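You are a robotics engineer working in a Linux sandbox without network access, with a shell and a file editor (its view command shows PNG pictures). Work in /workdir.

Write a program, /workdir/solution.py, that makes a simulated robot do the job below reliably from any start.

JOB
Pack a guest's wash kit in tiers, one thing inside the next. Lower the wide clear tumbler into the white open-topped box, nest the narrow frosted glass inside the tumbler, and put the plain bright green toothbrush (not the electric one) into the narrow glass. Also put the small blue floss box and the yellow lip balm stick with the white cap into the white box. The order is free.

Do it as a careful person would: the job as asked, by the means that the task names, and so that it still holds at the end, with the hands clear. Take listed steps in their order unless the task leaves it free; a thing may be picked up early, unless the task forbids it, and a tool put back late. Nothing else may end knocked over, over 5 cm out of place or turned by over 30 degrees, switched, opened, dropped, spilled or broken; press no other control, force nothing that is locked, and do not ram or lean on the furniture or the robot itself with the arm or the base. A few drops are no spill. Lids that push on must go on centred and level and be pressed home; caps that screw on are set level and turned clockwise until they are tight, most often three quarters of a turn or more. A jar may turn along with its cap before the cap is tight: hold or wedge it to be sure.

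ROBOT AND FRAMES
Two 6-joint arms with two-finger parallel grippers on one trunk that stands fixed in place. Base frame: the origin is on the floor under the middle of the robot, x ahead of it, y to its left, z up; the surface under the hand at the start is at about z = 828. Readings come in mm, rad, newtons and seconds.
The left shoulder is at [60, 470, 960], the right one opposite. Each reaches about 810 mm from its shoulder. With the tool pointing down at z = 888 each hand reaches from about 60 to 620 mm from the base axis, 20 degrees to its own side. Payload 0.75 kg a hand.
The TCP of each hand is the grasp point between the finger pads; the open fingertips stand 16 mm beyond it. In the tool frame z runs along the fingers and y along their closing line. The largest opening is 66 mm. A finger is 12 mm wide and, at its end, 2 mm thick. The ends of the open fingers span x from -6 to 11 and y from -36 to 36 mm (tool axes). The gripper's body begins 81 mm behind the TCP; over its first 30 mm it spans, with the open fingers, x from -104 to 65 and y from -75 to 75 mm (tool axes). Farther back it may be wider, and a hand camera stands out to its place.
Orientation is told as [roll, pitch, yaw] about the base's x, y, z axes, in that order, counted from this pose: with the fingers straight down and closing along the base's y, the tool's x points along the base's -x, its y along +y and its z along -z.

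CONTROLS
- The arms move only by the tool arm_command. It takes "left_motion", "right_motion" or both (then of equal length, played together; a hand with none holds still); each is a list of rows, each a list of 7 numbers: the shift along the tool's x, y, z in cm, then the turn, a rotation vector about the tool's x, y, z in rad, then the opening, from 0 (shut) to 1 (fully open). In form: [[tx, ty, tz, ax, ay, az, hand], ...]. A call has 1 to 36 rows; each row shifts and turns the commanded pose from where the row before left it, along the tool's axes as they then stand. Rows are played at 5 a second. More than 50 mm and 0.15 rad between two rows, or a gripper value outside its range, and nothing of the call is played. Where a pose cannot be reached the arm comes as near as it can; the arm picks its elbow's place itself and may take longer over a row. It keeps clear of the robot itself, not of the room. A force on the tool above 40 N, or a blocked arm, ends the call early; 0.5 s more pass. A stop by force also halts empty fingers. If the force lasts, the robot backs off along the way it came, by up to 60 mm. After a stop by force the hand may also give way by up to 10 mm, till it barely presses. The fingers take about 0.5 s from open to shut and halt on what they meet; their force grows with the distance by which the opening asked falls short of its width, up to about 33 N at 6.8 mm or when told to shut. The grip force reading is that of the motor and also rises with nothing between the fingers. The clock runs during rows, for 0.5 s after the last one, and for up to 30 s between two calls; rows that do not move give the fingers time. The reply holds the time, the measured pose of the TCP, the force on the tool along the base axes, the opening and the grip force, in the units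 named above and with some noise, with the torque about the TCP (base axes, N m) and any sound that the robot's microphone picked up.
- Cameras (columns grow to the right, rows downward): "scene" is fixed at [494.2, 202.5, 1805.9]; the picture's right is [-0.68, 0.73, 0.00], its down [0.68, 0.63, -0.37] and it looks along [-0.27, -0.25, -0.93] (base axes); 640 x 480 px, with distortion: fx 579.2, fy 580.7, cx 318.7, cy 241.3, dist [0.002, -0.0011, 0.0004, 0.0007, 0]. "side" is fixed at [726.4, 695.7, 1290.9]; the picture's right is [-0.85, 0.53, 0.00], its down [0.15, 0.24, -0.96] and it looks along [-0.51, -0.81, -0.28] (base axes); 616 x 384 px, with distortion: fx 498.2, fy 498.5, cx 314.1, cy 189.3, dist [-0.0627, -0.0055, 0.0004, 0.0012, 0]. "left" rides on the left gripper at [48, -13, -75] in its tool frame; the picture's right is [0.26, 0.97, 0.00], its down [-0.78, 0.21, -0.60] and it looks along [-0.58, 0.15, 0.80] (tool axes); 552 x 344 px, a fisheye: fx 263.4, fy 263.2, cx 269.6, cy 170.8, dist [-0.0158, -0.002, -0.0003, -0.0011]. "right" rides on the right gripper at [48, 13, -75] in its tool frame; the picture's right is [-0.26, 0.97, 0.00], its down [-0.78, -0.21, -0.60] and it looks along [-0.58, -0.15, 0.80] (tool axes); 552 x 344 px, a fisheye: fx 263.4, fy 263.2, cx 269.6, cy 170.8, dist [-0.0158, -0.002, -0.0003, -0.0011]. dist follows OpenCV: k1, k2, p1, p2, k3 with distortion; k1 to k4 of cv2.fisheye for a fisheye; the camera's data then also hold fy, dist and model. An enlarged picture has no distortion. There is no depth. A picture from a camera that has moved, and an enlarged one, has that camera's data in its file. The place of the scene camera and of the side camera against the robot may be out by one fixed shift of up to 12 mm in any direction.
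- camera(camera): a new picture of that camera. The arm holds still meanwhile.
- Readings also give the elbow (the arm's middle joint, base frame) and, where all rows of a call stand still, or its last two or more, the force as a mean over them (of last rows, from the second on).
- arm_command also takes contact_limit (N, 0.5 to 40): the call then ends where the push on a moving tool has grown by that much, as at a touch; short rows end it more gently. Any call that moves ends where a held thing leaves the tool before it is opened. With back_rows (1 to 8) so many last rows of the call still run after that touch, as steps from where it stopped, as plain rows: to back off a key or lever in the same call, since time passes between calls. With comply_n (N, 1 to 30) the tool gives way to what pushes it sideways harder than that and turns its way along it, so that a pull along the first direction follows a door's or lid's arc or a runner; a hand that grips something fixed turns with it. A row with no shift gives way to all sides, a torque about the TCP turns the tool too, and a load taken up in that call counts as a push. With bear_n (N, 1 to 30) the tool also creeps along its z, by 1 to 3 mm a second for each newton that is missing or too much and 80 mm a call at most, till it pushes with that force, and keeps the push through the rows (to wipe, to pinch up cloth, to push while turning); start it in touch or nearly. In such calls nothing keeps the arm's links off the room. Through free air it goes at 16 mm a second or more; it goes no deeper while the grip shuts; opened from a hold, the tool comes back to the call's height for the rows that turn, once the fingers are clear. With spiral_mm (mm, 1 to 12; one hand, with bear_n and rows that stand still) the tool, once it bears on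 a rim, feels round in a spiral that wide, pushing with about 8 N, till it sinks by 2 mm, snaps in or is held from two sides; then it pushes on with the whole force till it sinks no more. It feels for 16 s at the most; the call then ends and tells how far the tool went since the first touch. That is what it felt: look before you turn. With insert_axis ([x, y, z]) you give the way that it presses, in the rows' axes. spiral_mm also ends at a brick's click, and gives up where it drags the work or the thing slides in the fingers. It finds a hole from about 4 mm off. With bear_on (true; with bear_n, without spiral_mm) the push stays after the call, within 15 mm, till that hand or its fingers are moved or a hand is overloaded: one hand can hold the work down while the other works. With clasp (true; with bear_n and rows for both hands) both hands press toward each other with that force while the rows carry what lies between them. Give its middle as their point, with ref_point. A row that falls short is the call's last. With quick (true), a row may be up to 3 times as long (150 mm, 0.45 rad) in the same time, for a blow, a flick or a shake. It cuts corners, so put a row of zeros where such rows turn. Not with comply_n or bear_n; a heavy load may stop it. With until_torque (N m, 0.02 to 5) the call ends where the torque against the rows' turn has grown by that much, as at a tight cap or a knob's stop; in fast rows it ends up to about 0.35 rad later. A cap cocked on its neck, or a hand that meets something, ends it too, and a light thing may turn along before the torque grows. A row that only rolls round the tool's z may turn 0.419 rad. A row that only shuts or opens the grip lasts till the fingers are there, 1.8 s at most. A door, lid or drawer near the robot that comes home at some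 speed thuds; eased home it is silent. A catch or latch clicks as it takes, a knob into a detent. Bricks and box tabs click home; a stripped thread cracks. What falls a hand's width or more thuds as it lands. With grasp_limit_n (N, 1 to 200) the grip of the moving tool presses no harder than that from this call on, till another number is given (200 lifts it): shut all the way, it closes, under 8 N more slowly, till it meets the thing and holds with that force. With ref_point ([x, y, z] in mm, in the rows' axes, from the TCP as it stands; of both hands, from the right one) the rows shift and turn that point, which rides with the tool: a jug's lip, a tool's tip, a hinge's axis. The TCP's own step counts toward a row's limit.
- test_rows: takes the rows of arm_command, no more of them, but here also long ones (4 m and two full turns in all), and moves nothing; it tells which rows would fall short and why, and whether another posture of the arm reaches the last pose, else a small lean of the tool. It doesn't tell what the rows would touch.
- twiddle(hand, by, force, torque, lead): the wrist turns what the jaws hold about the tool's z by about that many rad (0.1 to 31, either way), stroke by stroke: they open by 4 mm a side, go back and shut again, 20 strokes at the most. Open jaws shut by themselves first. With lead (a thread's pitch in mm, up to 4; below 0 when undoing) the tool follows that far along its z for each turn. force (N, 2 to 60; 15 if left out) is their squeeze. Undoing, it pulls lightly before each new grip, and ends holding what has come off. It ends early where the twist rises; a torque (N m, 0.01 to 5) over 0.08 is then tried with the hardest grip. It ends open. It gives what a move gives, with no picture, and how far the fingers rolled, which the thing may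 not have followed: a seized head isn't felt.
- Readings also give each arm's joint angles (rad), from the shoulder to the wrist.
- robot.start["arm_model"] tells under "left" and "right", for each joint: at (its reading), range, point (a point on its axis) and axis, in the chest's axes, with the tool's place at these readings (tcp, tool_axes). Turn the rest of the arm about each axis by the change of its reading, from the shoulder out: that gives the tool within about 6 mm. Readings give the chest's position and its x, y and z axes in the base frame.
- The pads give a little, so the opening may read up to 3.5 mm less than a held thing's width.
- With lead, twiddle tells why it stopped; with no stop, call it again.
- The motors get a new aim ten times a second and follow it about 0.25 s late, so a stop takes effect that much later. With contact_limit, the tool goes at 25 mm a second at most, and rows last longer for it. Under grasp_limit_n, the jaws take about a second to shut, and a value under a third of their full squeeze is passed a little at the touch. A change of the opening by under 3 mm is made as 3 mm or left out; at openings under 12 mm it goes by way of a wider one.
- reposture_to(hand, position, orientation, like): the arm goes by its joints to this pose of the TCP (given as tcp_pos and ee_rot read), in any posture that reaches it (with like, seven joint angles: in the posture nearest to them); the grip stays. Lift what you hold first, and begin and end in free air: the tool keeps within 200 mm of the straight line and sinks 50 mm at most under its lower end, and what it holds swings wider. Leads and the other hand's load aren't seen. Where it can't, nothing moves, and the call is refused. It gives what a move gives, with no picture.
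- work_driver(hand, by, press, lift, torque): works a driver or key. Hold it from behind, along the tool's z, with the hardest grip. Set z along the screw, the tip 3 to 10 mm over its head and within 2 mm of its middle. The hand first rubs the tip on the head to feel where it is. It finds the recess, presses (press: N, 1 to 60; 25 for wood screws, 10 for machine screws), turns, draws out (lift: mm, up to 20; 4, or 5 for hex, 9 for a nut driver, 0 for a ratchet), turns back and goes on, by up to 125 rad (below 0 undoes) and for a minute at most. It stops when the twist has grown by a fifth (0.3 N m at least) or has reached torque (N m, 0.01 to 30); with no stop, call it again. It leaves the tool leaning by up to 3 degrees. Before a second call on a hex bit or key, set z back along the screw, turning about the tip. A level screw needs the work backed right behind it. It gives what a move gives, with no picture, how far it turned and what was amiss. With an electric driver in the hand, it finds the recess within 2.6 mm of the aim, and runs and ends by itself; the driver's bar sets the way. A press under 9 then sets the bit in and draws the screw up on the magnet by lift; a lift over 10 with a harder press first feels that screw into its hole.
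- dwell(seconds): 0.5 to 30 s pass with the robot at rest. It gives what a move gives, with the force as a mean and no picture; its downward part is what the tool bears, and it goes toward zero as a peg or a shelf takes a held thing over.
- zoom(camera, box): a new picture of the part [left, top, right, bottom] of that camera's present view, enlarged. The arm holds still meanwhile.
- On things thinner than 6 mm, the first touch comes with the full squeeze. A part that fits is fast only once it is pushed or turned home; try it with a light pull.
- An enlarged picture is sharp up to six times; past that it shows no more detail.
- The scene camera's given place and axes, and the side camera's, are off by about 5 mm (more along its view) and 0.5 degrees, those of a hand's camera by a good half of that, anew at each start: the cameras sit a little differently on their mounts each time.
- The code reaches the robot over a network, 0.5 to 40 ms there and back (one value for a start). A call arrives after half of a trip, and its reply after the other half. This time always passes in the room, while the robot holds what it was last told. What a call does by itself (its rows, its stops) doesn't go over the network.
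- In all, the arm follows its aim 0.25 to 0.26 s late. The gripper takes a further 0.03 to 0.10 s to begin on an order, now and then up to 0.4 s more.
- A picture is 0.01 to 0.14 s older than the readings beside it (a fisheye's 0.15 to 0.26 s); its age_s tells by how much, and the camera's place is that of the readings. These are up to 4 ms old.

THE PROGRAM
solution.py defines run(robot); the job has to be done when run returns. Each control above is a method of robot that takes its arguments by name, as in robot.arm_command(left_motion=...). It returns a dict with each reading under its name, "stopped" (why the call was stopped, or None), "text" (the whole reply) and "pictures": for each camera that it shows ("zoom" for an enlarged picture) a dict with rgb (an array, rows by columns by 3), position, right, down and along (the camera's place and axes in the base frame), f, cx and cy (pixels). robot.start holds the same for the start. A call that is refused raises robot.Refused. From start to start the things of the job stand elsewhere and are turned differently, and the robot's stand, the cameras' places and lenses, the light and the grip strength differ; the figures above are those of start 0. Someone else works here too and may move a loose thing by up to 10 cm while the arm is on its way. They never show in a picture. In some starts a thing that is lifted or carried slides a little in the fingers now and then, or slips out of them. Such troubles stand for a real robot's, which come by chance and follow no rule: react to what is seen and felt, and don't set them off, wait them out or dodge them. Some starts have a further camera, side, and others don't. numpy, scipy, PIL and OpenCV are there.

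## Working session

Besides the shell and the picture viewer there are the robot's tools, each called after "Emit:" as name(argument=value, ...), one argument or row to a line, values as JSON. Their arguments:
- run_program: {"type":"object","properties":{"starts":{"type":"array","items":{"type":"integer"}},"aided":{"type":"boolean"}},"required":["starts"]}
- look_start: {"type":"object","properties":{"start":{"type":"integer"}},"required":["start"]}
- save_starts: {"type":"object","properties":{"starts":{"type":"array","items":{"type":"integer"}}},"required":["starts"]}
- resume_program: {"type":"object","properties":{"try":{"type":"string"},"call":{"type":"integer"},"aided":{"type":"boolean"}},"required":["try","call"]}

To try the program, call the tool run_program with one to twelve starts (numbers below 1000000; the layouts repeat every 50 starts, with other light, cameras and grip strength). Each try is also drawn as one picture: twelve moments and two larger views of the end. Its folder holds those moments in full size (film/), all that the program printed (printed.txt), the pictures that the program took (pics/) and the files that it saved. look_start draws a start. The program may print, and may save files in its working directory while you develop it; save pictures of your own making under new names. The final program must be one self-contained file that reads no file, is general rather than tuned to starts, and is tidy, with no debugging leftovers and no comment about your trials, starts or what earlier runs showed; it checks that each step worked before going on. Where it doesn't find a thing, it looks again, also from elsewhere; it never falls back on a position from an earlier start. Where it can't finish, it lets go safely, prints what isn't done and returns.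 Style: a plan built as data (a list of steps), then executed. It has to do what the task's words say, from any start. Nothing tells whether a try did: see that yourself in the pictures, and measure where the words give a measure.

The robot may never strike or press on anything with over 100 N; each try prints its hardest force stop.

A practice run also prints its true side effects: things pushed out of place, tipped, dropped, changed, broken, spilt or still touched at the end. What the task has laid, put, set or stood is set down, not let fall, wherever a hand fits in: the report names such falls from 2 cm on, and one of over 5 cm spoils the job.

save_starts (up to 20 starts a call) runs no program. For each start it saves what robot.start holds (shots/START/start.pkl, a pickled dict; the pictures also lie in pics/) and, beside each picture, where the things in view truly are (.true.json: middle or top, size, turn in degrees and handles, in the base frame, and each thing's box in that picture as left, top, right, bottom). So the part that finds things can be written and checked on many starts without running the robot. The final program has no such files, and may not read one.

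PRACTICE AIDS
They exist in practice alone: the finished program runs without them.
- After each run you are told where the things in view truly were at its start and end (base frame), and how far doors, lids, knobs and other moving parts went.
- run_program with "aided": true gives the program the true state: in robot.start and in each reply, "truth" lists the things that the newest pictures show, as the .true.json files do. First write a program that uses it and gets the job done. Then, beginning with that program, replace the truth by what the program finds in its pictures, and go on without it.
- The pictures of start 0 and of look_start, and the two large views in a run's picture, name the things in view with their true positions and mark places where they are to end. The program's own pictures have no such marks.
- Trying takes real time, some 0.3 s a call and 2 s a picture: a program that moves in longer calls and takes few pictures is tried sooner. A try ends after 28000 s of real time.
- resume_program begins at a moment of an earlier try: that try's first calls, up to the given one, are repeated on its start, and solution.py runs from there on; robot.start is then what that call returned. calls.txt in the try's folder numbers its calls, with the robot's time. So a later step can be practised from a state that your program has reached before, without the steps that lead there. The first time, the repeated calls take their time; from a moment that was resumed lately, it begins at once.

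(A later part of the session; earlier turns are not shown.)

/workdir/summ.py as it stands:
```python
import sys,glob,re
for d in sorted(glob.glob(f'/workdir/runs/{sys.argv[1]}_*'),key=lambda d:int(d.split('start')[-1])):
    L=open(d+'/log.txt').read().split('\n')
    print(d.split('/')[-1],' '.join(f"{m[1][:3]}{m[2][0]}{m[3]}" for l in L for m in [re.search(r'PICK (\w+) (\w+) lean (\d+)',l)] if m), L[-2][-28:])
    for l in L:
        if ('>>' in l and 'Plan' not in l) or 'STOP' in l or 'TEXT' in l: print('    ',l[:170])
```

Emit:
run_program(
  starts=[1,2,3,4,5,6,7,8,9,10,11,18],
  aided=true,
)

```text
start 1: the program ran to its end; ended at 819 s after 545 calls; force stops 0; side effects: none; picture: runs/012_start1/film.png
truly, at the start (base frame, mm): rinsing cup middle [491.0, 191.0, 874.0], turned -144.0 degrees; brush box middle [444.0, 19.0, 890.0], turned -171.0 degrees; toothbrush glass middle [541.0, -140.0, 881.0], turned 34.0 degrees; toothbrush middle [334.0, -70.0, 833.0], turned -90.0 degrees; floss box middle [324.0, 104.0, 853.0], turned 10.0 degrees; lip balm middle [380.0, -160.0, 856.0], turned -90.0 degrees; lip balm cap middle [380.0, -160.0, 881.0], turned -90.0 degrees
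truly, at the end (base frame, mm): rinsing cup middle [407.0, 21.0, 878.0], turned 150.0 degrees; brush box middle [431.0, 25.0, 890.0], turned -171.0 degrees; toothbrush glass middle [406.0, 22.0, 897.0], turned -138.0 degrees; toothbrush middle [401.0, 19.0, 946.0], turned -170.0 degrees; floss box middle [479.0, 2.0, 857.0], turned -176.0 degrees; lip balm middle [478.0, 33.0, 860.0], turned 16.0 degrees; ultraviolet box lid middle [634.0, 420.0, 885.0], turned to -0.0 degrees (shut 0.0, open 100.0); ultraviolet box middle [616.0, 420.0, 853.0], turned -90.0 degrees
truly, parts that move: ultraviolet box lid turns from 0 (shut) to 100 (open) degrees: -0 at the start, -0 to -0 on the way, -0 at the end; soap dispenser pump slides from 0 (shut) to 14 (open) mm: -0 at the start, -0 to -0 on the way, -0 at the end; ultraviolet box start button slides from 0 (shut) to 3 (open) mm: -0 at the start, -0 to -0 on the way, -0 at the end; battery tester test button slides from 0 (shut) to 3 (open) mm: -0 at the start, -0 to -0 on the way, -0 at the end; top vanity drawer slides from 0 (shut) to 350 (open) mm: 0 at the start, 0 to 0 on the way, 0 at the end; top right bench drawer slides from 0 (shut) to 380 (open) mm: 0 at the start, 0 to 0 on the way, 0 at the end; battery charger power switch turns from 0 (shut) to 12 (open) degrees: -0 at the start, -0 to -0 on the way, -0 at the end; middle vanity drawer slides from 0 (shut) to 350 (open) mm: 0 at the start, 0 to 0 on the way, 0 at the end
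[71] Trouble: no hand can put the tumbler into the white box
[389] Trouble: the left hand has no clear way
[482] Trouble: the fingers missed the toothbrush
[543] The floss box does not show where it was put.

start 2: the program ran to its end; ended at 216 s after 147 calls; force stops 0; side effects: brush box was pushed out of place; rinse cup is still touched; picture: runs/012_start2/film.png
truly, at the start (base frame, mm): rinsing cup middle [484.0, 103.0, 874.0], turned -48.0 degrees; brush box middle [472.0, -55.0, 890.0], turned 49.0 degrees; toothbrush glass middle [547.0, -195.0, 881.0], turned 126.0 degrees; toothbrush middle [334.0, -170.0, 833.0], turned -90.0 degrees; floss box middle [294.0, 94.0, 853.0], turned 154.0 degrees; lip balm middle [380.0, -260.0, 856.0], turned -90.0 degrees; lip balm cap middle [380.0, -260.0, 881.0], turned -90.0 degrees; ultraviolet box start button middle [563.0, 240.0, 861.0], slid to -0.0 (shut 0.0, open 3.0); cleaning sponge middle [600.0, 90.0, 843.0]; soap dispenser pump middle [688.0, 120.0, 988.0], slid to -0.0 (shut 0.0, open 14.0)
truly, at the end (base frame, mm): rinsing cup middle [413.0, 43.0, 916.0], turned -30.0 degrees; brush box middle [376.0, 202.0, 890.0], turned 139.0 degrees; toothbrush glass middle [547.0, -195.0, 881.0], turned 126.0 degrees; toothbrush middle [334.0, -170.0, 833.0], turned -90.0 degrees; floss box middle [294.0, 94.0, 853.0], turned 154.0 degrees; lip balm middle [380.0, -260.0, 856.0], turned -90.0 degrees; cleaning sponge middle [600.0, 90.0, 843.0]; ultraviolet box start button middle [563.0, 240.0, 861.0], slid to -0.0 (shut 0.0, open 3.0); lip balm cap middle [380.0, -260.0, 881.0], turned -90.0 degrees; soap dispenser pump middle [688.0, 120.0, 988.0], slid to -0.0 (shut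 0.0, open 14.0); soap dispenser middle [700.0, 120.0, 895.0], turned -90.0 degrees; basin plug middle [700.0, 20.0, 841.0], turned -90.0 degrees; ultraviolet box middle [616.0, 320.0, 853.0], turned -90.0 degrees; ultraviolet box lid middle [634.0, 320.0, 885.0], turned to -0.0 degrees (shut 0.0, open 100.0); soap bar middle [720.0, -100.0, 841.0], turned -70.0 degrees
truly, parts that move: ultraviolet box start button slides from 0 (shut) to 3 (open) mm: -0 at the start, -0 to -0 on the way, -0 at the end; soap dispenser pump slides from 0 (shut) to 14 (open) mm: -0 at the start, -0 to -0 on the way, -0 at the end; battery tester test button slides from 0 (shut) to 3 (open) mm: -0 at the start, -0 to -0 on the way, -0 at the end; ultraviolet box lid turns from 0 (shut) to 100 (open) degrees: -0 at the start, -0 to -0 on the way, -0 at the end; battery charger power switch turns from 0 (shut) to 12 (open) degrees: -0 at the start, -0 to -0 on the way, -0 at the end
[123] Trouble: the left hand has no clear way
[129] Trouble: the floss box is not where it was
[138] Trouble: the floss box is not where it was
[147] Trouble: the floss box is not where it was

start 3: the program ran to its end; ended at 870 s after 624 calls; force stops 0; side effects: brush box was pushed out of place; brush box is still touched; picture: runs/012_start3/film.png
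truly, at the start (base frame, mm): rinsing cup middle [367.0, 171.0, 874.0], turned -68.0 degrees; brush box middle [508.0, 31.0, 890.0], turned 160.0 degrees; toothbrush glass middle [462.0, -151.0, 881.0], turned 166.0 degrees; toothbrush middle [334.0, -70.0, 833.0], turned -90.0 degrees; floss box middle [370.0, 87.0, 853.0], turned 3.0 degrees; lip balm middle [380.0, -160.0, 856.0], turned -90.0 degrees; lip balm cap middle [380.0, -160.0, 881.0], turned -90.0 degrees; cleaning sponge middle [600.0, 190.0, 843.0]
truly, at the end (base frame, mm): rinsing cup middle [441.0, 122.0, 962.0], turned -74.0 degrees; brush box middle [419.0, 140.0, 980.0], turned 145.0 degrees; toothbrush glass middle [444.0, 120.0, 981.0], turned -139.0 degrees; toothbrush middle [334.0, -70.0, 833.0], turned -90.0 degrees; floss box middle [394.0, 183.0, 953.0], turned -32.0 degrees; lip balm middle [383.0, 167.0, 956.0], turned 150.0 degrees; lip balm cap middle [387.0, 164.0, 981.0], turned 151.0 degrees; cleaning sponge middle [600.0, 190.0, 843.0]; ultraviolet box start button middle [563.0, 340.0, 861.0], slid to -0.0 (shut 0.0, open 3.0); soap dispenser pump middle [688.0, 220.0, 988.0], slid to -0.0 (shut 0.0, open 14.0); soap dispenser middle [700.0, 220.0, 895.0], turned -90.0 degrees; ultraviolet box lid middle [634.0, 420.0, 885.0], turned to -0.0 degrees (shut 0.0, open 100.0); ultraviolet box middle [616.0, 420.0, 853.0], turned -90.0 degrees; basin plug middle [700.0, 120.0, 841.0], turned -90.0 degrees; soap bar middle [720.0, 0.0, 841.0], turned -70.0 degrees
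truly, parts that move: ultraviolet box start button slides from 0 (shut) to 3 (open) mm: -0 at the start, -0 to -0 on the way, -0 at the end; ultraviolet box lid turns from 0 (shut) to 100 (open) degrees: -0 at the start, -0 to -0 on the way, -0 at the end; soap dispenser pump slides from 0 (shut) to 14 (open) mm: -0 at the start, -0 to -0 on the way, -0 at the end; battery tester test button slides from 0 (shut) to 3 (open) mm: -0 at the start, -0 to -0 on the way, -0 at the end; battery charger power switch turns from 0 (shut) to 12 (open) degrees: -0 at the start, -0 to -0 on the way, -0 at the end
[80] Trouble: the tumbler is not where it was
[99] Trouble: the left arm stopped in row 7 (left hand): the held thing left the tool; the commanded pose is now the measured one
[296] Trouble: the right arm stopped in row 6 (right hand): the held thing left the tool; the commanded pose is now the measured one
[411] Trouble: the left hand has no clear way
[460] Trouble: the left hand has no clear way
[513] Trouble: the left hand has no clear way
[515] Trouble: the left hand has no clear way
[570] Trouble: the left hand has no clear way
[572] Trouble: the left hand has no clear way
[624] Trouble: the left hand has no clear way

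start 4: the program ran to its end; ended at 531 s after 369 calls; force stops 40, the hardest at 40 N; side effects: brush box was pushed out of place; brush box is still touched; floss2 does not stay where it was left; brush box does not stay where it was left; balm1/cap does not stay where it was left; balm1 does not stay where it was left; picture: runs/012_start4/film.png
truly, at the start (base frame, mm): rinsing cup middle [330.0, 58.0, 874.0], turned 25.0 degrees; brush box middle [517.0, -13.0, 890.0], turned -130.0 degrees; toothbrush glass middle [417.0, -289.0, 881.0], turned 118.0 degrees; toothbrush middle [284.0, -120.0, 833.0], turned -90.0 degrees; floss box middle [286.0, -27.0, 853.0], turned 142.0 degrees; lip balm middle [330.0, -210.0, 856.0], turned -90.0 degrees; lip balm cap middle [330.0, -210.0, 881.0], turned -90.0 degrees; ultraviolet box lid middle [584.0, 370.0, 885.0], turned to -0.0 degrees (shut 0.0, open 100.0); battery tester test button middle [546.0, 566.0, 851.0], slid to -0.0 (shut 0.0, open 3.0); ultraviolet box middle [566.0, 370.0, 853.0], turned -90.0 degrees; ultraviolet box start button middle [513.0, 290.0, 861.0], slid to -0.0 (shut 0.0, open 3.0); rechargeable battery middle [530.0, 650.0, 853.0], turned -80.0 degrees; battery tester middle [580.0, 570.0, 848.0], turned -84.0 degrees; rechargeable battery middle [550.0, 685.0, 853.0], turned -80.0 degrees; soap dispenser pump middle [638.0, 170.0, 988.0], slid to -0.0 (shut 0.0, open 14.0)
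truly, at the end (base frame, mm): rinsing cup middle [503.0, -20.0, 941.0], turned -21.0 degrees; brush box middle [482.0, -36.0, 963.0], turned -132.0 degrees; toothbrush glass middle [516.0, -11.0, 955.0], turned 8.0 degrees; toothbrush middle [284.0, -120.0, 833.0], turned -90.0 degrees; floss box middle [473.0, -78.0, 940.0], turned 46.0 degrees; lip balm middle [468.0, -55.0, 939.0], turned 121.0 degrees; lip balm cap middle [474.0, -50.0, 963.0], turned 121.0 degrees; cleaning sponge middle [550.0, 140.0, 843.0]; soap dispenser pump middle [638.0, 170.0, 988.0], slid to -0.0 (shut 0.0, open 14.0); basin plug middle [650.0, 70.0, 841.0], turned -90.0 degrees; soap bar middle [670.0, -50.0, 841.0], turned -70.0 degrees; soap dispenser middle [650.0, 170.0, 895.0], turned -90.0 degrees; ultraviolet box start button middle [513.0, 290.0, 861.0], slid to -0.0 (shut 0.0, open 3.0); battery tester test button middle [546.0, 566.0, 851.0], slid to -0.0 (shut 0.0, open 3.0); ultraviolet box lid middle [584.0, 370.0, 885.0], turned to -0.0 degrees (shut 0.0, open 100.0); rechargeable battery middle [530.0, 650.0, 853.0], turned -80.0 degrees
truly, parts that move: ultraviolet box lid turns from 0 (shut) to 100 (open) degrees: -0 at the start, -0 to -0 on the way, -0 at the end; battery tester test button slides from 0 (shut) to 3 (open) mm: -0 at the start, -0 to -0 on the way, -0 at the end; ultraviolet box start button slides from 0 (shut) to 3 (open) mm: -0 at the start, -0 to -0 on the way, -0 at the end; soap dispenser pump slides from 0 (shut) to 14 (open) mm: -0 at the start, -0 to -0 on the way, -0 at the end; basin tap lever turns from 0 (shut) to 26 (open) degrees: -0 at the start, -0 to -0 on the way, -0 at the end
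[92] Trouble: the fingers met something above the tumbler
[194] The floss box does not show where it was put.
[318] Trouble: the toothbrush is not where it was
[334] Trouble: the right arm stopped in row 7 (right hand): the force on the tool passed its limit at 40 N (the readings are from after the stop); the commanded pose is now the measured one
[339] Trouble: the right arm stopped in row 5 (right hand): the force on the tool passed its limit at 40 N (the readings are from after the stop); the commanded pose is now the measured one
[344] Trouble: the right arm stopped in row 7 (right hand): the force on the tool passed its limit at 40 N (the readings are from after the stop); the commanded pose is now the measured one
[349] Trouble: the right arm stopped in row 3 (right hand): the force on the tool passed its limit at 40 N (the readings are from after the stop); the commanded pose is now the measured one
[354] Trouble: the right arm stopped in row 7 (right hand): the force on the tool passed its limit at 40 N (the readings are from after the stop); the commanded pose is now the measured one
[359] Trouble: the right arm stopped in row 8 (right hand): the force on the tool passed its limit at 40 N (the readings are from after the stop); the commanded pose is now the measured one
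[364] Trouble: the right arm stopped in row 5 (right hand): the force on the tool passed its limit at 40 N (the readings are from after the stop); the commanded pose is now the measured one
[369] Trouble: the right arm stopped in row 6 (right hand): the force on the tool passed its limit at 40 N (the readings are from after the stop); the commanded pose is now the measured one

start 5: the program ran to its end; ended at 230 s after 118 calls; force stops 2, the hardest at 40 N; side effects: brush box was pushed out of place; rinse cup is still touched; picture: runs/012_start5/film.png
truly, at the start (base frame, mm): rinsing cup middle [336.0, -18.0, 874.0], turned 70.0 degrees; brush box middle [553.0, 3.0, 890.0], turned -166.0 degrees; toothbrush glass middle [573.0, -166.0, 881.0], turned 110.0 degrees; toothbrush middle [334.0, -120.0, 833.0], turned -90.0 degrees; floss box middle [380.0, 163.0, 853.0], turned -132.0 degrees; lip balm middle [380.0, -210.0, 856.0], turned -90.0 degrees; lip balm cap middle [380.0, -210.0, 881.0], turned -90.0 degrees; cleaning sponge middle [600.0, 140.0, 843.0]; soap dispenser pump middle [688.0, 170.0, 988.0], slid to -0.0 (shut 0.0, open 14.0)
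truly, at the end (base frame, mm): rinsing cup middle [516.0, -255.0, 1000.0], turned 34.0 degrees; brush box middle [464.0, -261.0, 892.0], turned 149.0 degrees; toothbrush glass middle [573.0, -166.0, 881.0], turned 110.0 degrees; toothbrush middle [334.0, -120.0, 833.0], turned -90.0 degrees; floss box middle [380.0, 163.0, 853.0], turned -132.0 degrees; lip balm middle [380.0, -210.0, 856.0], turned -90.0 degrees; lip balm cap middle [380.0, -210.0, 881.0], turned -90.0 degrees; soap bar middle [720.0, -50.0, 841.0], turned -70.0 degrees; basin plug middle [700.0, 70.0, 841.0], turned -90.0 degrees; cleaning sponge middle [600.0, 140.0, 843.0]; battery tester test button middle [596.0, 566.0, 851.0], slid to -0.0 (shut 0.0, open 3.0); ultraviolet box start button middle [563.0, 290.0, 861.0], slid to -0.0 (shut 0.0, open 3.0); rechargeable battery middle [580.0, 650.0, 853.0], turned -80.0 degrees; ultraviolet box lid middle [634.0, 370.0, 885.0], turned to -0.0 degrees (shut 0.0, open 100.0); ultraviolet box middle [616.0, 370.0, 853.0], turned -90.0 degrees; soap dispenser pump middle [688.0, 170.0, 988.0], slid to -0.0 (shut 0.0, open 14.0)
truly, parts that move: soap dispenser pump slides from 0 (shut) to 14 (open) mm: -0 at the start, -0 to -0 on the way, -0 at the end; ultraviolet box start button slides from 0 (shut) to 3 (open) mm: -0 at the start, -0 to -0 on the way, -0 at the end; ultraviolet box lid turns from 0 (shut) to 100 (open) degrees: -0 at the start, -0 to -0 on the way, -0 at the end; battery tester test button slides from 0 (shut) to 3 (open) mm: -0 at the start, -0 to -0 on the way, -0 at the end
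[94] Trouble: the white box is not where it was
[107] Trouble: the right arm stopped in row 7 (right hand): the force on the tool passed its limit at 40 N (the readings are from after the stop); the commanded pose is now the measured one
[118] Trouble: the right arm stopped in row 8 (right hand): the force on the tool passed its limit at 40 N (the readings are from after the stop); the commanded pose is now the measured one

start 6: the program ran to its end; ended at 945 s after 612 calls; force stops 20, the hardest at 40 N; side effects: brush box was pushed out of place; brush box is still touched; brush glass does not stay where it was left; balm1 does not stay where it was left; rinse cup does not stay where it was left; brush box does not stay where it was left; picture: runs/012_start6/film.png
truly, at the start (base frame, mm): rinsing cup middle [445.0, 155.0, 874.0], turned 76.0 degrees; brush box middle [613.0, -21.0, 890.0], turned 78.0 degrees; toothbrush glass middle [500.0, -253.0, 881.0], turned 10.0 degrees; toothbrush middle [384.0, -120.0, 833.0], turned -90.0 degrees; floss box middle [367.0, 129.0, 853.0], turned -78.0 degrees; lip balm middle [430.0, -210.0, 856.0], turned -90.0 degrees; lip balm cap middle [430.0, -210.0, 881.0], turned -90.0 degrees
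truly, at the end (base frame, mm): rinsing cup middle [581.0, 3.0, 919.0], turned -61.0 degrees; brush box middle [584.0, 25.0, 937.0], turned 80.0 degrees; toothbrush glass middle [581.0, -2.0, 937.0], turned 68.0 degrees; toothbrush middle [384.0, -120.0, 833.0], turned -90.0 degrees; floss box middle [614.0, 68.0, 911.0], turned -100.0 degrees; lip balm middle [592.0, 71.0, 915.0], turned 136.0 degrees; lip balm cap middle [592.0, 65.0, 940.0], turned 136.0 degrees; soap dispenser pump middle [738.0, 170.0, 988.0], slid to -0.0 (shut 0.0, open 14.0); cleaning sponge middle [650.0, 140.0, 843.0]; soap dispenser middle [750.0, 170.0, 895.0], turned -90.0 degrees; basin plug middle [750.0, 70.0, 841.0], turned -90.0 degrees; ultraviolet box start button middle [613.0, 290.0, 861.0], slid to -0.0 (shut 0.0, open 3.0); soap bar middle [770.0, -50.0, 841.0], turned -70.0 degrees; ultraviolet box lid middle [684.0, 370.0, 885.0], turned to -0.0 degrees (shut 0.0, open 100.0); ultraviolet box middle [666.0, 370.0, 853.0], turned -90.0 degrees; battery charger power switch middle [886.0, 350.0, 856.0], turned to -0.0 degrees (shut 0.0, open 12.0)
truly, parts that move: ultraviolet box start button slides from 0 (shut) to 3 (open) mm: -0 at the start, -0 to -0 on the way, -0 at the end; soap dispenser pump slides from 0 (shut) to 14 (open) mm: -0 at the start, -0 to -0 on the way, -0 at the end; ultraviolet box lid turns from 0 (shut) to 100 (open) degrees: -0 at the start, -0 to -0 on the way, -0 at the end; battery tester test button slides from 0 (shut) to 3 (open) mm: -0 at the start, -0 to -0 on the way, -0 at the end; battery charger power switch turns from 0 (shut) to 12 (open) degrees: -0 at the start, -0 to -0 on the way, -0 at the end
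[84] Trouble: the white box is not where it was
[149] Trouble: the left hand has no clear way
[191] Trouble: the left hand has no clear way
[225] Trouble: the left hand has no clear way
[264] Trouble: the left hand has no clear way
[510] Trouble: the left arm stopped in row 6 (left hand): the held thing left the tool; the commanded pose is now the measured one
[597] Trouble: the left arm stopped in row 8 (left hand): the force on the tool passed its limit at 40 N (the readings are from after the stop); the commanded pose is now the measured one
[602] Trouble: the left arm stopped in row 5 (left hand): the force on the tool passed its limit at 40 N (the readings are from after the stop); the commanded pose is now the measured one
[607] Trouble: the left arm stopped in row 8 (left hand): the force on the tool passed its limit at 40 N (the readings are from after the stop); the commanded pose is now the measured one
[612] Trouble: the left arm stopped in row 4 (left hand): the force on the tool passed its limit at 40 N (the readings are from after the stop); the commanded pose is now the measured one

start 7: the program ran to its end; ended at 819 s after 585 calls; force stops 0; side effects: brush box was pushed out of place; brush box is still touched; picture: runs/012_start7/film.png
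truly, at the start (base frame, mm): rinsing cup middle [511.0, 195.0, 874.0], turned -46.0 degrees; brush box middle [621.0, 44.0, 890.0], turned -168.0 degrees; toothbrush glass middle [660.0, -146.0, 881.0], turned -141.0 degrees; toothbrush middle [384.0, -20.0, 833.0], turned -90.0 degrees; floss box middle [399.0, 42.0, 853.0], turned -21.0 degrees; lip balm middle [430.0, -110.0, 856.0], turned -90.0 degrees; lip balm cap middle [430.0, -110.0, 881.0], turned -90.0 degrees
truly, at the end (base frame, mm): rinsing cup middle [478.0, 251.0, 966.0], turned -61.0 degrees; brush box middle [453.0, 263.0, 982.0], turned 160.0 degrees; toothbrush glass middle [480.0, 249.0, 984.0], turned -149.0 degrees; toothbrush middle [384.0, -20.0, 833.0], turned -90.0 degrees; floss box middle [403.0, 258.0, 956.0], turned 158.0 degrees; lip balm middle [406.0, 281.0, 959.0], turned -126.0 degrees; lip balm cap middle [410.0, 280.0, 984.0], turned -130.0 degrees; ultraviolet box start button middle [613.0, 390.0, 861.0], slid to -0.0 (shut 0.0, open 3.0); cleaning sponge middle [650.0, 240.0, 843.0]; soap dispenser pump middle [738.0, 270.0, 988.0], slid to -0.0 (shut 0.0, open 14.0); ultraviolet box lid middle [684.0, 470.0, 885.0], turned to -0.0 degrees (shut 0.0, open 100.0); ultraviolet box middle [666.0, 470.0, 853.0], turned -90.0 degrees; soap dispenser middle [750.0, 270.0, 895.0], turned -90.0 degrees; basin plug middle [750.0, 170.0, 841.0], turned -90.0 degrees
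truly, parts that move: ultraviolet box start button slides from 0 (shut) to 3 (open) mm: -0 at the start, -0 to -0 on the way, -0 at the end; soap dispenser pump slides from 0 (shut) to 14 (open) mm: -0 at the start, -0 to -0 on the way, -0 at the end; ultraviolet box lid turns from 0 (shut) to 100 (open) degrees: -0 at the start, -0 to -0 on the way, -0 at the end; battery charger power switch turns from 0 (shut) to 12 (open) degrees: -0 at the start, -0 to -0 on the way, -0 at the end; middle vanity drawer slides from 0 (shut) to 350 (open) mm: 0 at the start, 0 to 0 on the way, 0 at the end; battery tester test button slides from 0 (shut) to 3 (open) mm: -0 at the start, -0 to -0 on the way, -0 at the end
[266] The lip balm does not show where it was put.
[369] Trouble: the left hand has no clear way
[371] Trouble: the left hand has no clear way
[373] Trouble: the left hand has no clear way
[424] Trouble: the left hand has no clear way
[426] Trouble: the left hand has no clear way
[477] Trouble: the left hand has no clear way
[479] Trouble: the left hand has no clear way
[533] Trouble: the left hand has no clear way
[535] Trouble: the left hand has no clear way
[585] Trouble: the left hand has no clear way

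start 8: the program ran to its end; ended at 650 s after 465 calls; force stops 0; side effects: none; picture: runs/012_start8/film.png
truly, at the start (base frame, mm): rinsing cup middle [390.0, -21.0, 874.0], turned -66.0 degrees; brush box middle [596.0, -60.0, 890.0], turned -94.0 degrees; toothbrush glass middle [486.0, -89.0, 881.0], turned -10.0 degrees; toothbrush middle [334.0, -120.0, 833.0], turned -90.0 degrees; floss box middle [329.0, 131.0, 853.0], turned 9.0 degrees; lip balm middle [380.0, -210.0, 856.0], turned -90.0 degrees; lip balm cap middle [380.0, -210.0, 881.0], turned -90.0 degrees; cleaning sponge middle [600.0, 140.0, 843.0]; soap dispenser pump middle [688.0, 170.0, 988.0], slid to -0.0 (shut 0.0, open 14.0); ultraviolet box start button middle [563.0, 290.0, 861.0], slid to -0.0 (shut 0.0, open 3.0)
truly, at the end (base frame, mm): rinsing cup middle [602.0, -30.0, 878.0], turned -34.0 degrees; brush box middle [600.0, -58.0, 890.0], turned -94.0 degrees; toothbrush glass middle [603.0, -26.0, 897.0], turned -44.0 degrees; toothbrush middle [601.0, -26.0, 946.0], turned 144.0 degrees; floss box middle [617.0, -102.0, 857.0], turned -95.0 degrees; lip balm middle [596.0, -86.0, 860.0], turned 23.0 degrees; ultraviolet box start button middle [563.0, 290.0, 861.0], slid to -0.0 (shut 0.0, open 3.0); ultraviolet box lid middle [634.0, 370.0, 885.0], turned to -0.0 degrees (shut 0.0, open 100.0); rechargeable battery middle [580.0, 650.0, 853.0], turned -80.0 degrees; ultraviolet box middle [616.0, 370.0, 853.0], turned -90.0 degrees
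truly, parts that move: soap dispenser pump slides from 0 (shut) to 14 (open) mm: -0 at the start, -0 to -0 on the way, -0 at the end; ultraviolet box start button slides from 0 (shut) to 3 (open) mm: -0 at the start, -0 to -0 on the way, -0 at the end; ultraviolet box lid turns from 0 (shut) to 100 (open) degrees: -0 at the start, -0 to -0 on the way, -0 at the end; battery tester test button slides from 0 (shut) to 3 (open) mm: -0 at the start, -0 to -0 on the way, -0 at the end; top vanity drawer slides from 0 (shut) to 350 (open) mm: 0 at the start, 0 to 0 on the way, 0 at the end; middle vanity drawer slides from 0 (shut) to 350 (open) mm: 0 at the start, 0 to 0 on the way, 0 at the end
[248] The floss box does not show where it was put.
[299] The lip balm does not show where it was put.
[313] Trouble: the right arm stopped in row 6 (right hand): the held thing left the tool; the commanded pose is now the measured one
[462] The narrow glass does not show where it was put.
[463] The floss box does not show where it was put.
[464] The lip balm does not show where it was put.

start 9: the program ran to its end; ended at 650 s after 479 calls; force stops 0; side effects: brush box was pushed out of place; brush box is still touched; picture: runs/012_start9/film.png
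truly, at the start (base frame, mm): rinsing cup middle [396.0, 232.0, 874.0], turned -17.0 degrees; brush box middle [540.0, 64.0, 890.0], turned 162.0 degrees; toothbrush glass middle [486.0, -181.0, 881.0], turned 138.0 degrees; toothbrush middle [334.0, -70.0, 833.0], turned -90.0 degrees; floss box middle [286.0, 144.0, 853.0], turned 98.0 degrees; lip balm middle [380.0, -160.0, 856.0], turned -90.0 degrees; lip balm cap middle [380.0, -160.0, 881.0], turned -90.0 degrees
truly, at the end (base frame, mm): rinsing cup middle [437.0, 125.0, 1067.0], turned 6.0 degrees; brush box middle [414.0, 142.0, 1084.0], turned 145.0 degrees; toothbrush glass middle [440.0, 125.0, 1085.0], turned 91.0 degrees; toothbrush middle [334.0, -70.0, 833.0], turned -90.0 degrees; floss box middle [362.0, 148.0, 1058.0], turned -35.0 degrees; lip balm middle [397.0, 152.0, 1056.0], turned -100.0 degrees; lip balm cap middle [400.0, 150.0, 1081.0], turned -102.0 degrees; soap dispenser pump middle [688.0, 220.0, 988.0], slid to -0.0 (shut 0.0, open 14.0); ultraviolet box start button middle [563.0, 340.0, 861.0], slid to -0.0 (shut 0.0, open 3.0); cleaning sponge middle [600.0, 190.0, 843.0]; soap dispenser middle [700.0, 220.0, 895.0], turned -90.0 degrees
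truly, parts that move: ultraviolet box start button slides from 0 (shut) to 3 (open) mm: -0 at the start, -0 to -0 on the way, -0 at the end; ultraviolet box lid turns from 0 (shut) to 100 (open) degrees: -0 at the start, -0 to -0 on the way, -0 at the end; soap dispenser pump slides from 0 (shut) to 14 (open) mm: -0 at the start, -0 to -0 on the way, -0 at the end; battery tester test button slides from 0 (shut) to 3 (open) mm: -0 at the start, -0 to -0 on the way, -0 at the end; battery charger power switch turns from 0 (shut) to 12 (open) degrees: -0 at the start, -0 to -0 on the way, -0 at the end; middle vanity drawer slides from 0 (shut) to 350 (open) mm: 0 at the start, 0 to 0 on the way, 0 at the end; basin tap lever turns from 0 (shut) to 26 (open) degrees: -0 at the start, -0 to -0 on the way, -0 at the end
[358] Trouble: the left hand has no clear way
[361] Trouble: the left hand has no clear way
[364] Trouble: the left hand has no clear way
[367] Trouble: the left hand has no clear way
[369] Trouble: the left hand has no clear way
[371] Trouble: the left hand has no clear way
[421] Trouble: the left hand has no clear way
[423] Trouble: the left hand has no clear way
[477] Trouble: the left hand has no clear way
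[479] Trouble: the left hand has no clear way

start 10: the program ran to its end; ended at 715 s after 449 calls; force stops 0; side effects: brush box was pushed out of place; rinse cup is still touched; picture: runs/012_start10/film.png
truly, at the start (base frame, mm): rinsing cup middle [372.0, 43.0, 874.0], turned -81.0 degrees; brush box middle [569.0, -44.0, 890.0], turned -155.0 degrees; toothbrush glass middle [439.0, -171.0, 881.0], turned -41.0 degrees; toothbrush middle [334.0, -70.0, 833.0], turned -90.0 degrees; floss box middle [342.0, 146.0, 853.0], turned -91.0 degrees; lip balm middle [380.0, -160.0, 856.0], turned -90.0 degrees; lip balm cap middle [380.0, -160.0, 881.0], turned -90.0 degrees
truly, at the end (base frame, mm): rinsing cup middle [374.0, -261.0, 903.0], turned 33.0 degrees; brush box middle [541.0, -244.0, 890.0], turned 160.0 degrees; toothbrush glass middle [439.0, -171.0, 881.0], turned -41.0 degrees; toothbrush middle [334.0, -70.0, 833.0], turned -90.0 degrees; floss box middle [342.0, 146.0, 853.0], turned -91.0 degrees; lip balm middle [380.0, -160.0, 856.0], turned -90.0 degrees; lip balm cap middle [380.0, -160.0, 881.0], turned -90.0 degrees; ultraviolet box start button middle [563.0, 340.0, 861.0], slid to -0.0 (shut 0.0, open 3.0); ultraviolet box lid middle [634.0, 420.0, 885.0], turned to -0.0 degrees (shut 0.0, open 100.0); soap bar middle [720.0, 0.0, 841.0], turned -70.0 degrees; ultraviolet box middle [616.0, 420.0, 853.0], turned -90.0 degrees
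truly, parts that move: ultraviolet box start button slides from 0 (shut) to 3 (open) mm: -0 at the start, -0 to -0 on the way, -0 at the end; ultraviolet box lid turns from 0 (shut) to 100 (open) degrees: -0 at the start, -0 to -0 on the way, -0 at the end; battery tester test button slides from 0 (shut) to 3 (open) mm: -0 at the start, -0 to -0 on the way, -0 at the end; soap dispenser pump slides from 0 (shut) to 14 (open) mm: -0 at the start, -0 to -0 on the way, -0 at the end; basin tap lever turns from 0 (shut) to 26 (open) degrees: -0 at the start, -0 to -0 on the way, -0 at the end
[89] Trouble: the right hand has no clear way
[167] Trouble: the right hand has no clear way
[202] Trouble: the right hand has no clear way
[237] Trouble: the right hand has no clear way
[271] Trouble: the right hand has no clear way
[307] Trouble: the right hand has no clear way
[341] Trouble: the right hand has no clear way
[377] Trouble: the right hand has no clear way
[413] Trouble: the right hand has no clear way
[449] Trouble: the right hand has no clear way

start 11: the program ran to its end; ended at 804 s after 460 calls; force stops 0; side effects: brush box was pushed out of place; rinse cup is still touched; picture: runs/012_start11/film.png
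truly, at the start (base frame, mm): rinsing cup middle [539.0, 180.0, 874.0], turned 94.0 degrees; brush box middle [587.0, 48.0, 890.0], turned -2.0 degrees; toothbrush glass middle [515.0, -216.0, 881.0], turned -68.0 degrees; toothbrush middle [384.0, -20.0, 833.0], turned -90.0 degrees; floss box middle [468.0, 260.0, 853.0], turned -19.0 degrees; lip balm middle [430.0, -110.0, 856.0], turned -90.0 degrees; lip balm cap middle [430.0, -110.0, 881.0], turned -90.0 degrees
truly, at the end (base frame, mm): rinsing cup middle [547.0, 165.0, 901.0], turned -15.0 degrees; brush box middle [404.0, 121.0, 890.0], turned -92.0 degrees; toothbrush glass middle [515.0, -216.0, 881.0], turned -68.0 degrees; toothbrush middle [384.0, -20.0, 833.0], turned -90.0 degrees; floss box middle [468.0, 260.0, 853.0], turned -19.0 degrees; lip balm middle [430.0, -110.0, 856.0], turned -90.0 degrees; cleaning sponge middle [650.0, 240.0, 843.0]; ultraviolet box start button middle [613.0, 390.0, 861.0], slid to -0.0 (shut 0.0, open 3.0); soap dispenser pump middle [738.0, 270.0, 988.0], slid to -0.0 (shut 0.0, open 14.0); soap dispenser middle [750.0, 270.0, 895.0], turned -90.0 degrees; basin plug middle [750.0, 170.0, 841.0], turned -90.0 degrees; soap bar middle [770.0, 50.0, 841.0], turned -70.0 degrees; top vanity drawer middle [536.0, 30.0, 682.0], slid to 0.0 (shut 0.0, open 350.0); ultraviolet box middle [666.0, 470.0, 853.0], turned -90.0 degrees; ultraviolet box lid middle [684.0, 470.0, 885.0], turned to -0.0 degrees (shut 0.0, open 100.0); lip balm cap middle [430.0, -110.0, 881.0], turned -90.0 degrees
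truly, parts that move: ultraviolet box start button slides from 0 (shut) to 3 (open) mm: -0 at the start, -0 to -0 on the way, -0 at the end; soap dispenser pump slides from 0 (shut) to 14 (open) mm: -0 at the start, -0 to -0 on the way, -0 at the end; ultraviolet box lid turns from 0 (shut) to 100 (open) degrees: -0 at the start, -0 to -0 on the way, -0 at the end; top vanity drawer slides from 0 (shut) to 350 (open) mm: 0 at the start, 0 to 0 on the way, 0 at the end
[76] Trouble: no hand can put the tumbler into the white box
[133] Trouble: the left hand has no clear way
[174] Trouble: the left hand has no clear way
[216] Trouble: the left hand has no clear way
[255] Trouble: the fingers met something above the tumbler
[279] Trouble: the left hand has no clear way
[319] Trouble: the left hand has no clear way
[367] Trouble: the left hand has no clear way
[415] Trouble: the left hand has no clear way
[460] Trouble: the left hand has no clear way

start 18: the program ran to its end; ended at 596 s after 413 calls; force stops 45, the hardest at 40 N; side effects: brush box was pushed out of place; brush box is still touched; brush box does not stay where it was left; brush glass does not stay where it was left; balm1/cap does not stay where it was left; rinse cup does not stay where it was left; picture: runs/012_start18/film.png
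truly, at the start (base frame, mm): rinsing cup middle [357.0, 233.0, 874.0], turned 23.0 degrees; brush box middle [598.0, 45.0, 890.0], turned 80.0 degrees; toothbrush glass middle [533.0, -160.0, 881.0], turned 116.0 degrees; toothbrush middle [334.0, -70.0, 833.0], turned -90.0 degrees; floss box middle [335.0, 89.0, 853.0], turned 13.0 degrees; lip balm middle [380.0, -160.0, 856.0], turned -90.0 degrees; lip balm cap middle [380.0, -160.0, 881.0], turned -90.0 degrees; cleaning sponge middle [600.0, 190.0, 843.0]
truly, at the end (base frame, mm): rinsing cup middle [575.0, 66.0, 915.0], turned 176.0 degrees; brush box middle [576.0, 90.0, 938.0], turned 78.0 degrees; toothbrush glass middle [577.0, 49.0, 928.0], turned 149.0 degrees; toothbrush middle [334.0, -70.0, 833.0], turned -90.0 degrees; floss box middle [614.0, 118.0, 911.0], turned 75.0 degrees; lip balm middle [592.0, 129.0, 920.0], turned 25.0 degrees; lip balm cap middle [596.0, 108.0, 934.0], turned 25.0 degrees; soap dispenser pump middle [688.0, 220.0, 988.0], slid to -0.0 (shut 0.0, open 14.0); cleaning sponge middle [600.0, 190.0, 843.0]; soap dispenser middle [700.0, 220.0, 895.0], turned -90.0 degrees; basin plug middle [700.0, 120.0, 841.0], turned -90.0 degrees; ultraviolet box start button middle [563.0, 340.0, 861.0], slid to -0.0 (shut 0.0, open 3.0); soap bar middle [720.0, 0.0, 841.0], turned -70.0 degrees; ultraviolet box lid middle [634.0, 420.0, 885.0], turned to -0.0 degrees (shut 0.0, open 100.0); ultraviolet box middle [616.0, 420.0, 853.0], turned -90.0 degrees; battery charger power switch middle [836.0, 400.0, 856.0], turned to -0.0 degrees (shut 0.0, open 12.0)
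truly, parts that move: ultraviolet box start button slides from 0 (shut) to 3 (open) mm: -0 at the start, -0 to -0 on the way, -0 at the end; ultraviolet box lid turns from 0 (shut) to 100 (open) degrees: -0 at the start, -0 to -0 on the way, -0 at the end; battery tester test button slides from 0 (shut) to 3 (open) mm: -0 at the start, -0 to -0 on the way, -0 at the end; soap dispenser pump slides from 0 (shut) to 14 (open) mm: -0 at the start, -0 to -0 on the way, -0 at the end; battery charger power switch turns from 0 (shut) to 12 (open) degrees: -0 at the start, -0 to -0 on the way, -0 at the end
[165] The floss box does not show where it was put.
[251] The lip balm does not show where it was put.
[366] Trouble: the white box did not go all the way down
[373] Trouble: the left arm stopped in row 3 (left hand): the force on the tool passed its limit at 40 N (the readings are from after the stop); the commanded pose is now the measured one
[378] Trouble: the left arm stopped in row 4 (left hand): the force on the tool passed its limit at 40 N (the readings are from after the stop); the commanded pose is now the measured one
[383] Trouble: the left arm stopped in row 4 (left hand): the force on the tool passed its limit at 40 N (the readings are from after the stop); the commanded pose is now the measured one
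[388] Trouble: the left arm stopped in row 3 (left hand): the force on the tool passed its limit at 40 N (the readings are from after the stop); the commanded pose is now the measured one
[393] Trouble: the left arm stopped in row 4 (left hand): the force on the tool passed its limit at 40 N (the readings are from after the stop); the commanded pose is now the measured one
[398] Trouble: the left arm stopped in row 3 (left hand): the force on the tool passed its limit at 40 N (the readings are from after the stop); the commanded pose is now the measured one
[403] Trouble: the left arm stopped in row 7 (left hand): the force on the tool passed its limit at 40 N (the readings are from after the stop); the commanded pose is now the measured one
[408] Trouble: the left arm stopped in row 3 (left hand): the force on the tool passed its limit at 40 N (the readings are from after the stop); the commanded pose is now the measured one
[413] Trouble: the left arm stopped in row 6 (left hand): the force on the tool passed its limit at 40 N (the readings are from after the stop); the commanded pose is now the measured one
```

```bash
cd /workdir; python3 summ.py 012 | grep -v Trouble | grep -v "force on the tool" | cut -c1-210; for s in 4 18; do echo == $s; grep -n "PICK box" runs/012_start$s/log.txt; done; sed -n '/^\[30[0-9] /,/^\[335 /p' runs/012_start4/log.txt | cut -c1-200 | head -50
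```

```text
012_start1 boxl20 tuml10 flol30 flol0 balr10 ball10 glar20 glal0 boxl30 boxl40 brur70 brur70 5 818s] END real 1954 cpu 84
     [543 818s] >> The floss box does not show where it was put.
012_start2 boxl40 tuml10 tuml10 47 216s] END real 582 cpu 37
012_start3 boxl30 tuml10 tuml10 tuml10 flol0 balr10 ball10 glar20 glar20 glal20 boxl10 boxl20 boxl20 boxl20 boxl20 4 869s] END real 2196 cpu 98
     [99 171s] STOP stopped in row 7 (left hand): the held thing left the tool; the commanded pose is now the measured one [330.4, 221.6, 1007.5] w 0.0
     [296 458s] STOP stopped in row 6 (right hand): the held thing left the tool; the commanded pose is now the measured one [461.1, -151.1, 966.8] w 0.0
012_start4 boxr40 tumr10 tumr10 flor0 balr10 glar20 boxr40 9 531s] END real 1400 cpu 61
     [194 283s] >> The floss box does not show where it was put.
012_start5 boxr40 tumr10 18 230s] END real 651 cpu 58
012_start6 boxr50 boxl30 boxl40 tuml0 tuml0 tuml0 tuml0 tuml0 flol0 balr10 ball10 glar10 glal20 glal20 boxl40  945s] END real 2357 cpu 144
     [510 797s] STOP stopped in row 6 (left hand): the held thing left the tool; the commanded pose is now the measured one [375.3, -21.1, 960.6] w 15.4
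012_start7 boxl40 tuml0 flol0 balr20 ball10 glar50 glal10 boxl40 boxl40 boxl40 boxl40 boxl40 5 818s] END real 2107 cpu 82
     [266 402s] >> The lip balm does not show where it was put.
012_start8 boxr40 boxr10 tumr0 flol10 flor0 balr10 glar20 glar20 boxr40 brur70 5 649s] END real 1596 cpu 76
     [248 366s] >> The floss box does not show where it was put.
     [299 432s] >> The lip balm does not show where it was put.
     [313 453s] STOP stopped in row 6 (right hand): the held thing left the tool; the commanded pose is now the measured one [486.4, -88.9, 961.3] w 0.0
     [462 649s] >> The narrow glass does not show where it was put.
     [463 649s] >> The floss box does not show where it was put.
     [464 649s] >> The lip balm does not show where it was put.
012_start9 boxl30 tuml20 flol20 flol0 balr10 ball0 glar40 boxl30 boxl30 boxl30 9 650s] END real 1647 cpu 69
012_start10 boxr40 tumr20 tumr30 tumr20 tumr20 tumr20 tumr20 tumr20 tumr20 tumr20 tumr20 tumr20  715s] END real 1768 cpu 218
012_start11 boxl50 boxl10 tuml10 tuml10 tuml10 tuml10 tuml10 tuml10 tuml10 tuml10 tuml10  804s] END real 1972 cpu 259
012_start18 boxl40 tuml0 flol0 balr10 ball10 glar20 glal10 boxl40 3 596s] END real 1603 cpu 65
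     [165 259s] >> The floss box does not show where it was put.
     [251 380s] >> The lip balm does not show where it was put.
== 4
16:[33 56s] PICK box right lean 40 cost 2.6 from [520.7 -11.2 828. ] to [ 440. -160.  828.]
181:[292 409s] PICK box right lean 40 cost 4.3 from [ 442.4 -157.7  828. ] to [520.7 -10.1 828. ]
== 18
16:[34 62s] PICK box left lean 40 cost 3.0 from [597.2  51.8 828. ] to [460. 320. 828.]
213:[325 479s] PICK box left lean 40 cost 3.2 from [464.2 319.8 828. ] to [597.2  51.8 828. ]
[300 417s]   fit s box:0.9/0.73 jump 0.1 
[307 427s]   lower [0.7 0.3 0.6] F [-0.8, 0.3, 4.7]
[308 428s]   settle [ 0.9 -0.3  0. ] 0.2
[309 430s]   fingers 0 -> 3.5
[311 433s]   fit r box:0.3/0.64 tum:0.5/0.55 jump 2.0  held [ 440.7 -160.   984.8] tilt 3.7 true [437.0, -163.0, 985.0] 3
[312 433s]   fit s box:0.8/0.95 jump 1.2  held [ 440.8 -161.2  985. ] tilt 3.0 true [437.0, -162.0, 986.0] 3
[312 433s] PLACE put the white box back
[314 438s]   fit r box:0.3/0.65 tum:0.5/0.57 jump 0.6  held [507.4 -26.4 990.7] tilt 0.9 true [504.0, -28.0, 991.0] 1
[315 438s]   fit s box:0.8/0.95 jump 0.1  held [507.4 -26.3 990.7] tilt 0.9 true [504.0, -28.0, 991.0] 1
[318 441s]   fit s bru:0.7/0.27! jump 0.0 
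[318 441s]   fit s bru:0.6/0.35? jump 0.0 
[318 441s] >> Trouble: the toothbrush is not where it was
[319 444s]   force [-21.5, -26.0, -21.1] bend 0.565
[322 448s]   fit l box:0.6/0.43? jump 0.0  held [ 520.9   -5.6 1047.2] tilt 0.5 true [518.0, -6.0, 1047.0] 1
[324 452s]   fit l box:0.4/0.73 gla:0.2/0.36? jump 0.8  held [ 521.2   -5.4 1047.2] tilt 0.5 true [518.0, -6.0, 1047.0] 1
[326 458s]   fit l box:0.6/0.60 gla:0.5/0.10! jump 1.1  held [ 521.4   -4.8 1046.7] tilt 0.5 true [518.0, -6.0, 1047.0] 1
[328 463s]   fit l  jump 0.0  held [ 521.6   -5.1 1046. ] tilt 0.3 true [518.0, -6.0, 1046.0] 1
[329 467s] PLACE set the white box down
[330 468s]   force [-21.3, -24.6, -16.8] bend 0.623
[330 468s] STOP stopped in row 3 (right hand): the force on the tool passed its limit at 40 N (the readings are from after the stop); the commanded pose is now the measured one [480.8, 15.7, 1069.6] w
[331 469s]   force [-22.3, -24.6, -18.3] bend 0.606
[331 469s] STOP stopped in row 6 (right hand): the force on the tool passed its limit at 40 N (the readings are from after the stop); the commanded pose is now the measured one [479.8, 20.3, 1076.6] w
[332 471s] STOP stopped in row 6 (right hand): the force on the tool passed its limit at 40 N (the readings are from after the stop); the commanded pose is now the measured one [480.7, 21.3, 1075.7] w
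[333 473s] STOP stopped in row 9 (right hand): the force on the tool passed its limit at 40 N (the readings are from after the stop); the commanded pose is now the measured one [480.8, 18.9, 1078.6] w
[334 475s]   force [-22.4, -24.5, -19.3] bend 0.576
[334 475s] STOP stopped in row 7 (right hand): the force on the tool passed its limit at 40 N (the readings are from after the stop); the commanded pose is now the measured one [480.2, 19.3, 1078.9] w
[334 475s] >> Trouble: the right arm stopped in row 7 (right hand): the force on the tool passed its limit at 40 N (the readings are from after the stop); the commanded pose is now the measured one
[335 477s] STOP stopped in row 7 (right hand): the force on the tool passed its limit at 40 N (the readings are from after the stop); the commanded pose is now the measured one [473.6, 12.0, 1097.0] w
```

```bash
cd /workdir && for x in "10 89" "11 133" "6 149" "2 123" "1 389" "7 369" "9 358" "3 411"; do set -- $x; echo "== $1"; grep -B14 -m1 "^\[$2 .*Trouble" runs/012_start$1/log.txt | grep -v "fit s" | tail -4 | cut -c1-190;  grep -B60 -m1 "^\[$2 .*Trouble" runs/012_start$1/log.txt | grep PICK | tail -1; done
```

```text
== 10
[86 146s]   fingers 0 -> 4.2
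[88 148s]   fit r tum:0.6/0.74 flo:0.4/0.33! jump 1.7  held [369.5  44.4 902.5] tilt 2.5 true [369.0, 41.0, 902.0] 3
[89 148s] PLACE put the tumbler into the white box
[89 148s] >> Trouble: the right hand has no clear way
[74 129s] PICK tumbler right lean 20 cost 4.2 from [372.3  46.7 828. ] to [ 567.6 -249.6  832. ]
== 11
[131 224s]   fingers 0 -> 3.0
[133 226s]   fit l tum:0.6/0.84 gla:1.0/0.45? flo:0.7/0.95 bal:0.9/0.61 jump 4.6  held [532.6 176.8 901.5] tilt 2.4 true [535.0, 182.0, 902.0] 1
[133 226s] PLACE put the tumbler into the white box
[133 226s] >> Trouble: the left hand has no clear way
[119 210s] PICK tumbler left lean 10 cost 3.7 from [537.6 177.2 828. ] to [401.4  92.7 832. ]
== 6
[147 230s]   fingers 0 -> 2.6
[149 232s]   fit l box:0.3/0.62 tum:0.6/0.95 flo:0.2/0.08? bal:1.0/0.72 bru:0.5/0.65 jump 2.2  held [441.2 155.1 901.9] tilt 3.4 true [443.0, 151.0, 902.0] 3
[149 232s] PLACE put the tumbler into the white box
[149 232s] >> Trouble: the left hand has no clear way
[134 214s] PICK tumbler left lean 0 cost 2.7 from [445.4 155.8 828. ] to [475.5 270.6 832. ]
== 2
[121 180s]   fingers 0 -> 4.0
[123 182s]   fit l tum:0.8/0.79 flo:1.0/0.93 jump 2.2  held [418.   43.1 903.2] tilt 1.6 true [412.0, 46.0, 904.0] 1
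[123 182s] PLACE put the tumbler into the white box
[123 182s] >> Trouble: the left hand has no clear way
[108 162s] PICK tumbler left lean 10 cost 3.4 from [420.1  38.2 828. ] to [401.9 181.5 832. ]
== 1
[386 587s]   fingers 0 -> 3.6
[388 591s]   fit l box:0.3/0.35? tum:0.4/0.50? gla:1.0/0.37? jump 0.0  held [381.3 226.1 988.8] tilt 2.0 true [382.0, 229.0, 980.0] 8
[389 591s] PLACE put the white box back
[389 591s] >> Trouble: the left hand has no clear way
[366 567s] PICK box left lean 30 cost 4.0 from [382.9 220.9 828. ] to [447.   27.6 828. ]
== 7
[366 531s]   fingers 0 -> 3.6
[368 534s]   fit l box:0.4/0.41? gla:0.4/0.39? flo:0.2/0.00? bru:0.6/0.40? jump 0.0  held [478.5 323.6 989.4] tilt 2.1 true [474.0, 321.0, 981.0] 8
[369 534s] PLACE put the white box back
[369 534s] >> Trouble: the left hand has no clear way
[346 510s] PICK box left lean 40 cost 4.1 from [481.4 318.7 828. ] to [607.2  52.5 828. ]
== 9
[355 492s]   fingers 0 -> 3.6
[357 496s]   fit l box:0.4/0.63 tum:0.5/0.57 gla:0.7/0.23! flo:0.3/0.00? bru:0.2/0.53? jump 14.5  held [374.1  60.7 976.8] tilt 8.3 true [373.0, 63.0, 977.0] 8
[358 496s] PLACE put the white box back
[358 496s] >> Trouble: the left hand has no clear way
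[333 460s] PICK box left lean 30 cost 2.6 from [382.2  59.3 828. ] to [542.2  60.4 828. ]
== 3
[408 600s]   fingers 0 -> 3.6
[410 603s]   fit l box:0.3/0.71 tum:1.0/0.78 gla:1.0/0.48? flo:0.5/0.48? bal:1.0/0.52? jump 16.0  held [482.  227.8 985.3] tilt 8.4 true [487.0, 224.0, 985.0] 9
[411 603s] PLACE put the white box back
[411 603s] >> Trouble: the left hand has no clear way
[386 579s] PICK box left lean 10 cost 3.1 from [482.3 219.3 828. ] to [488.9  43.9 828. ]
```

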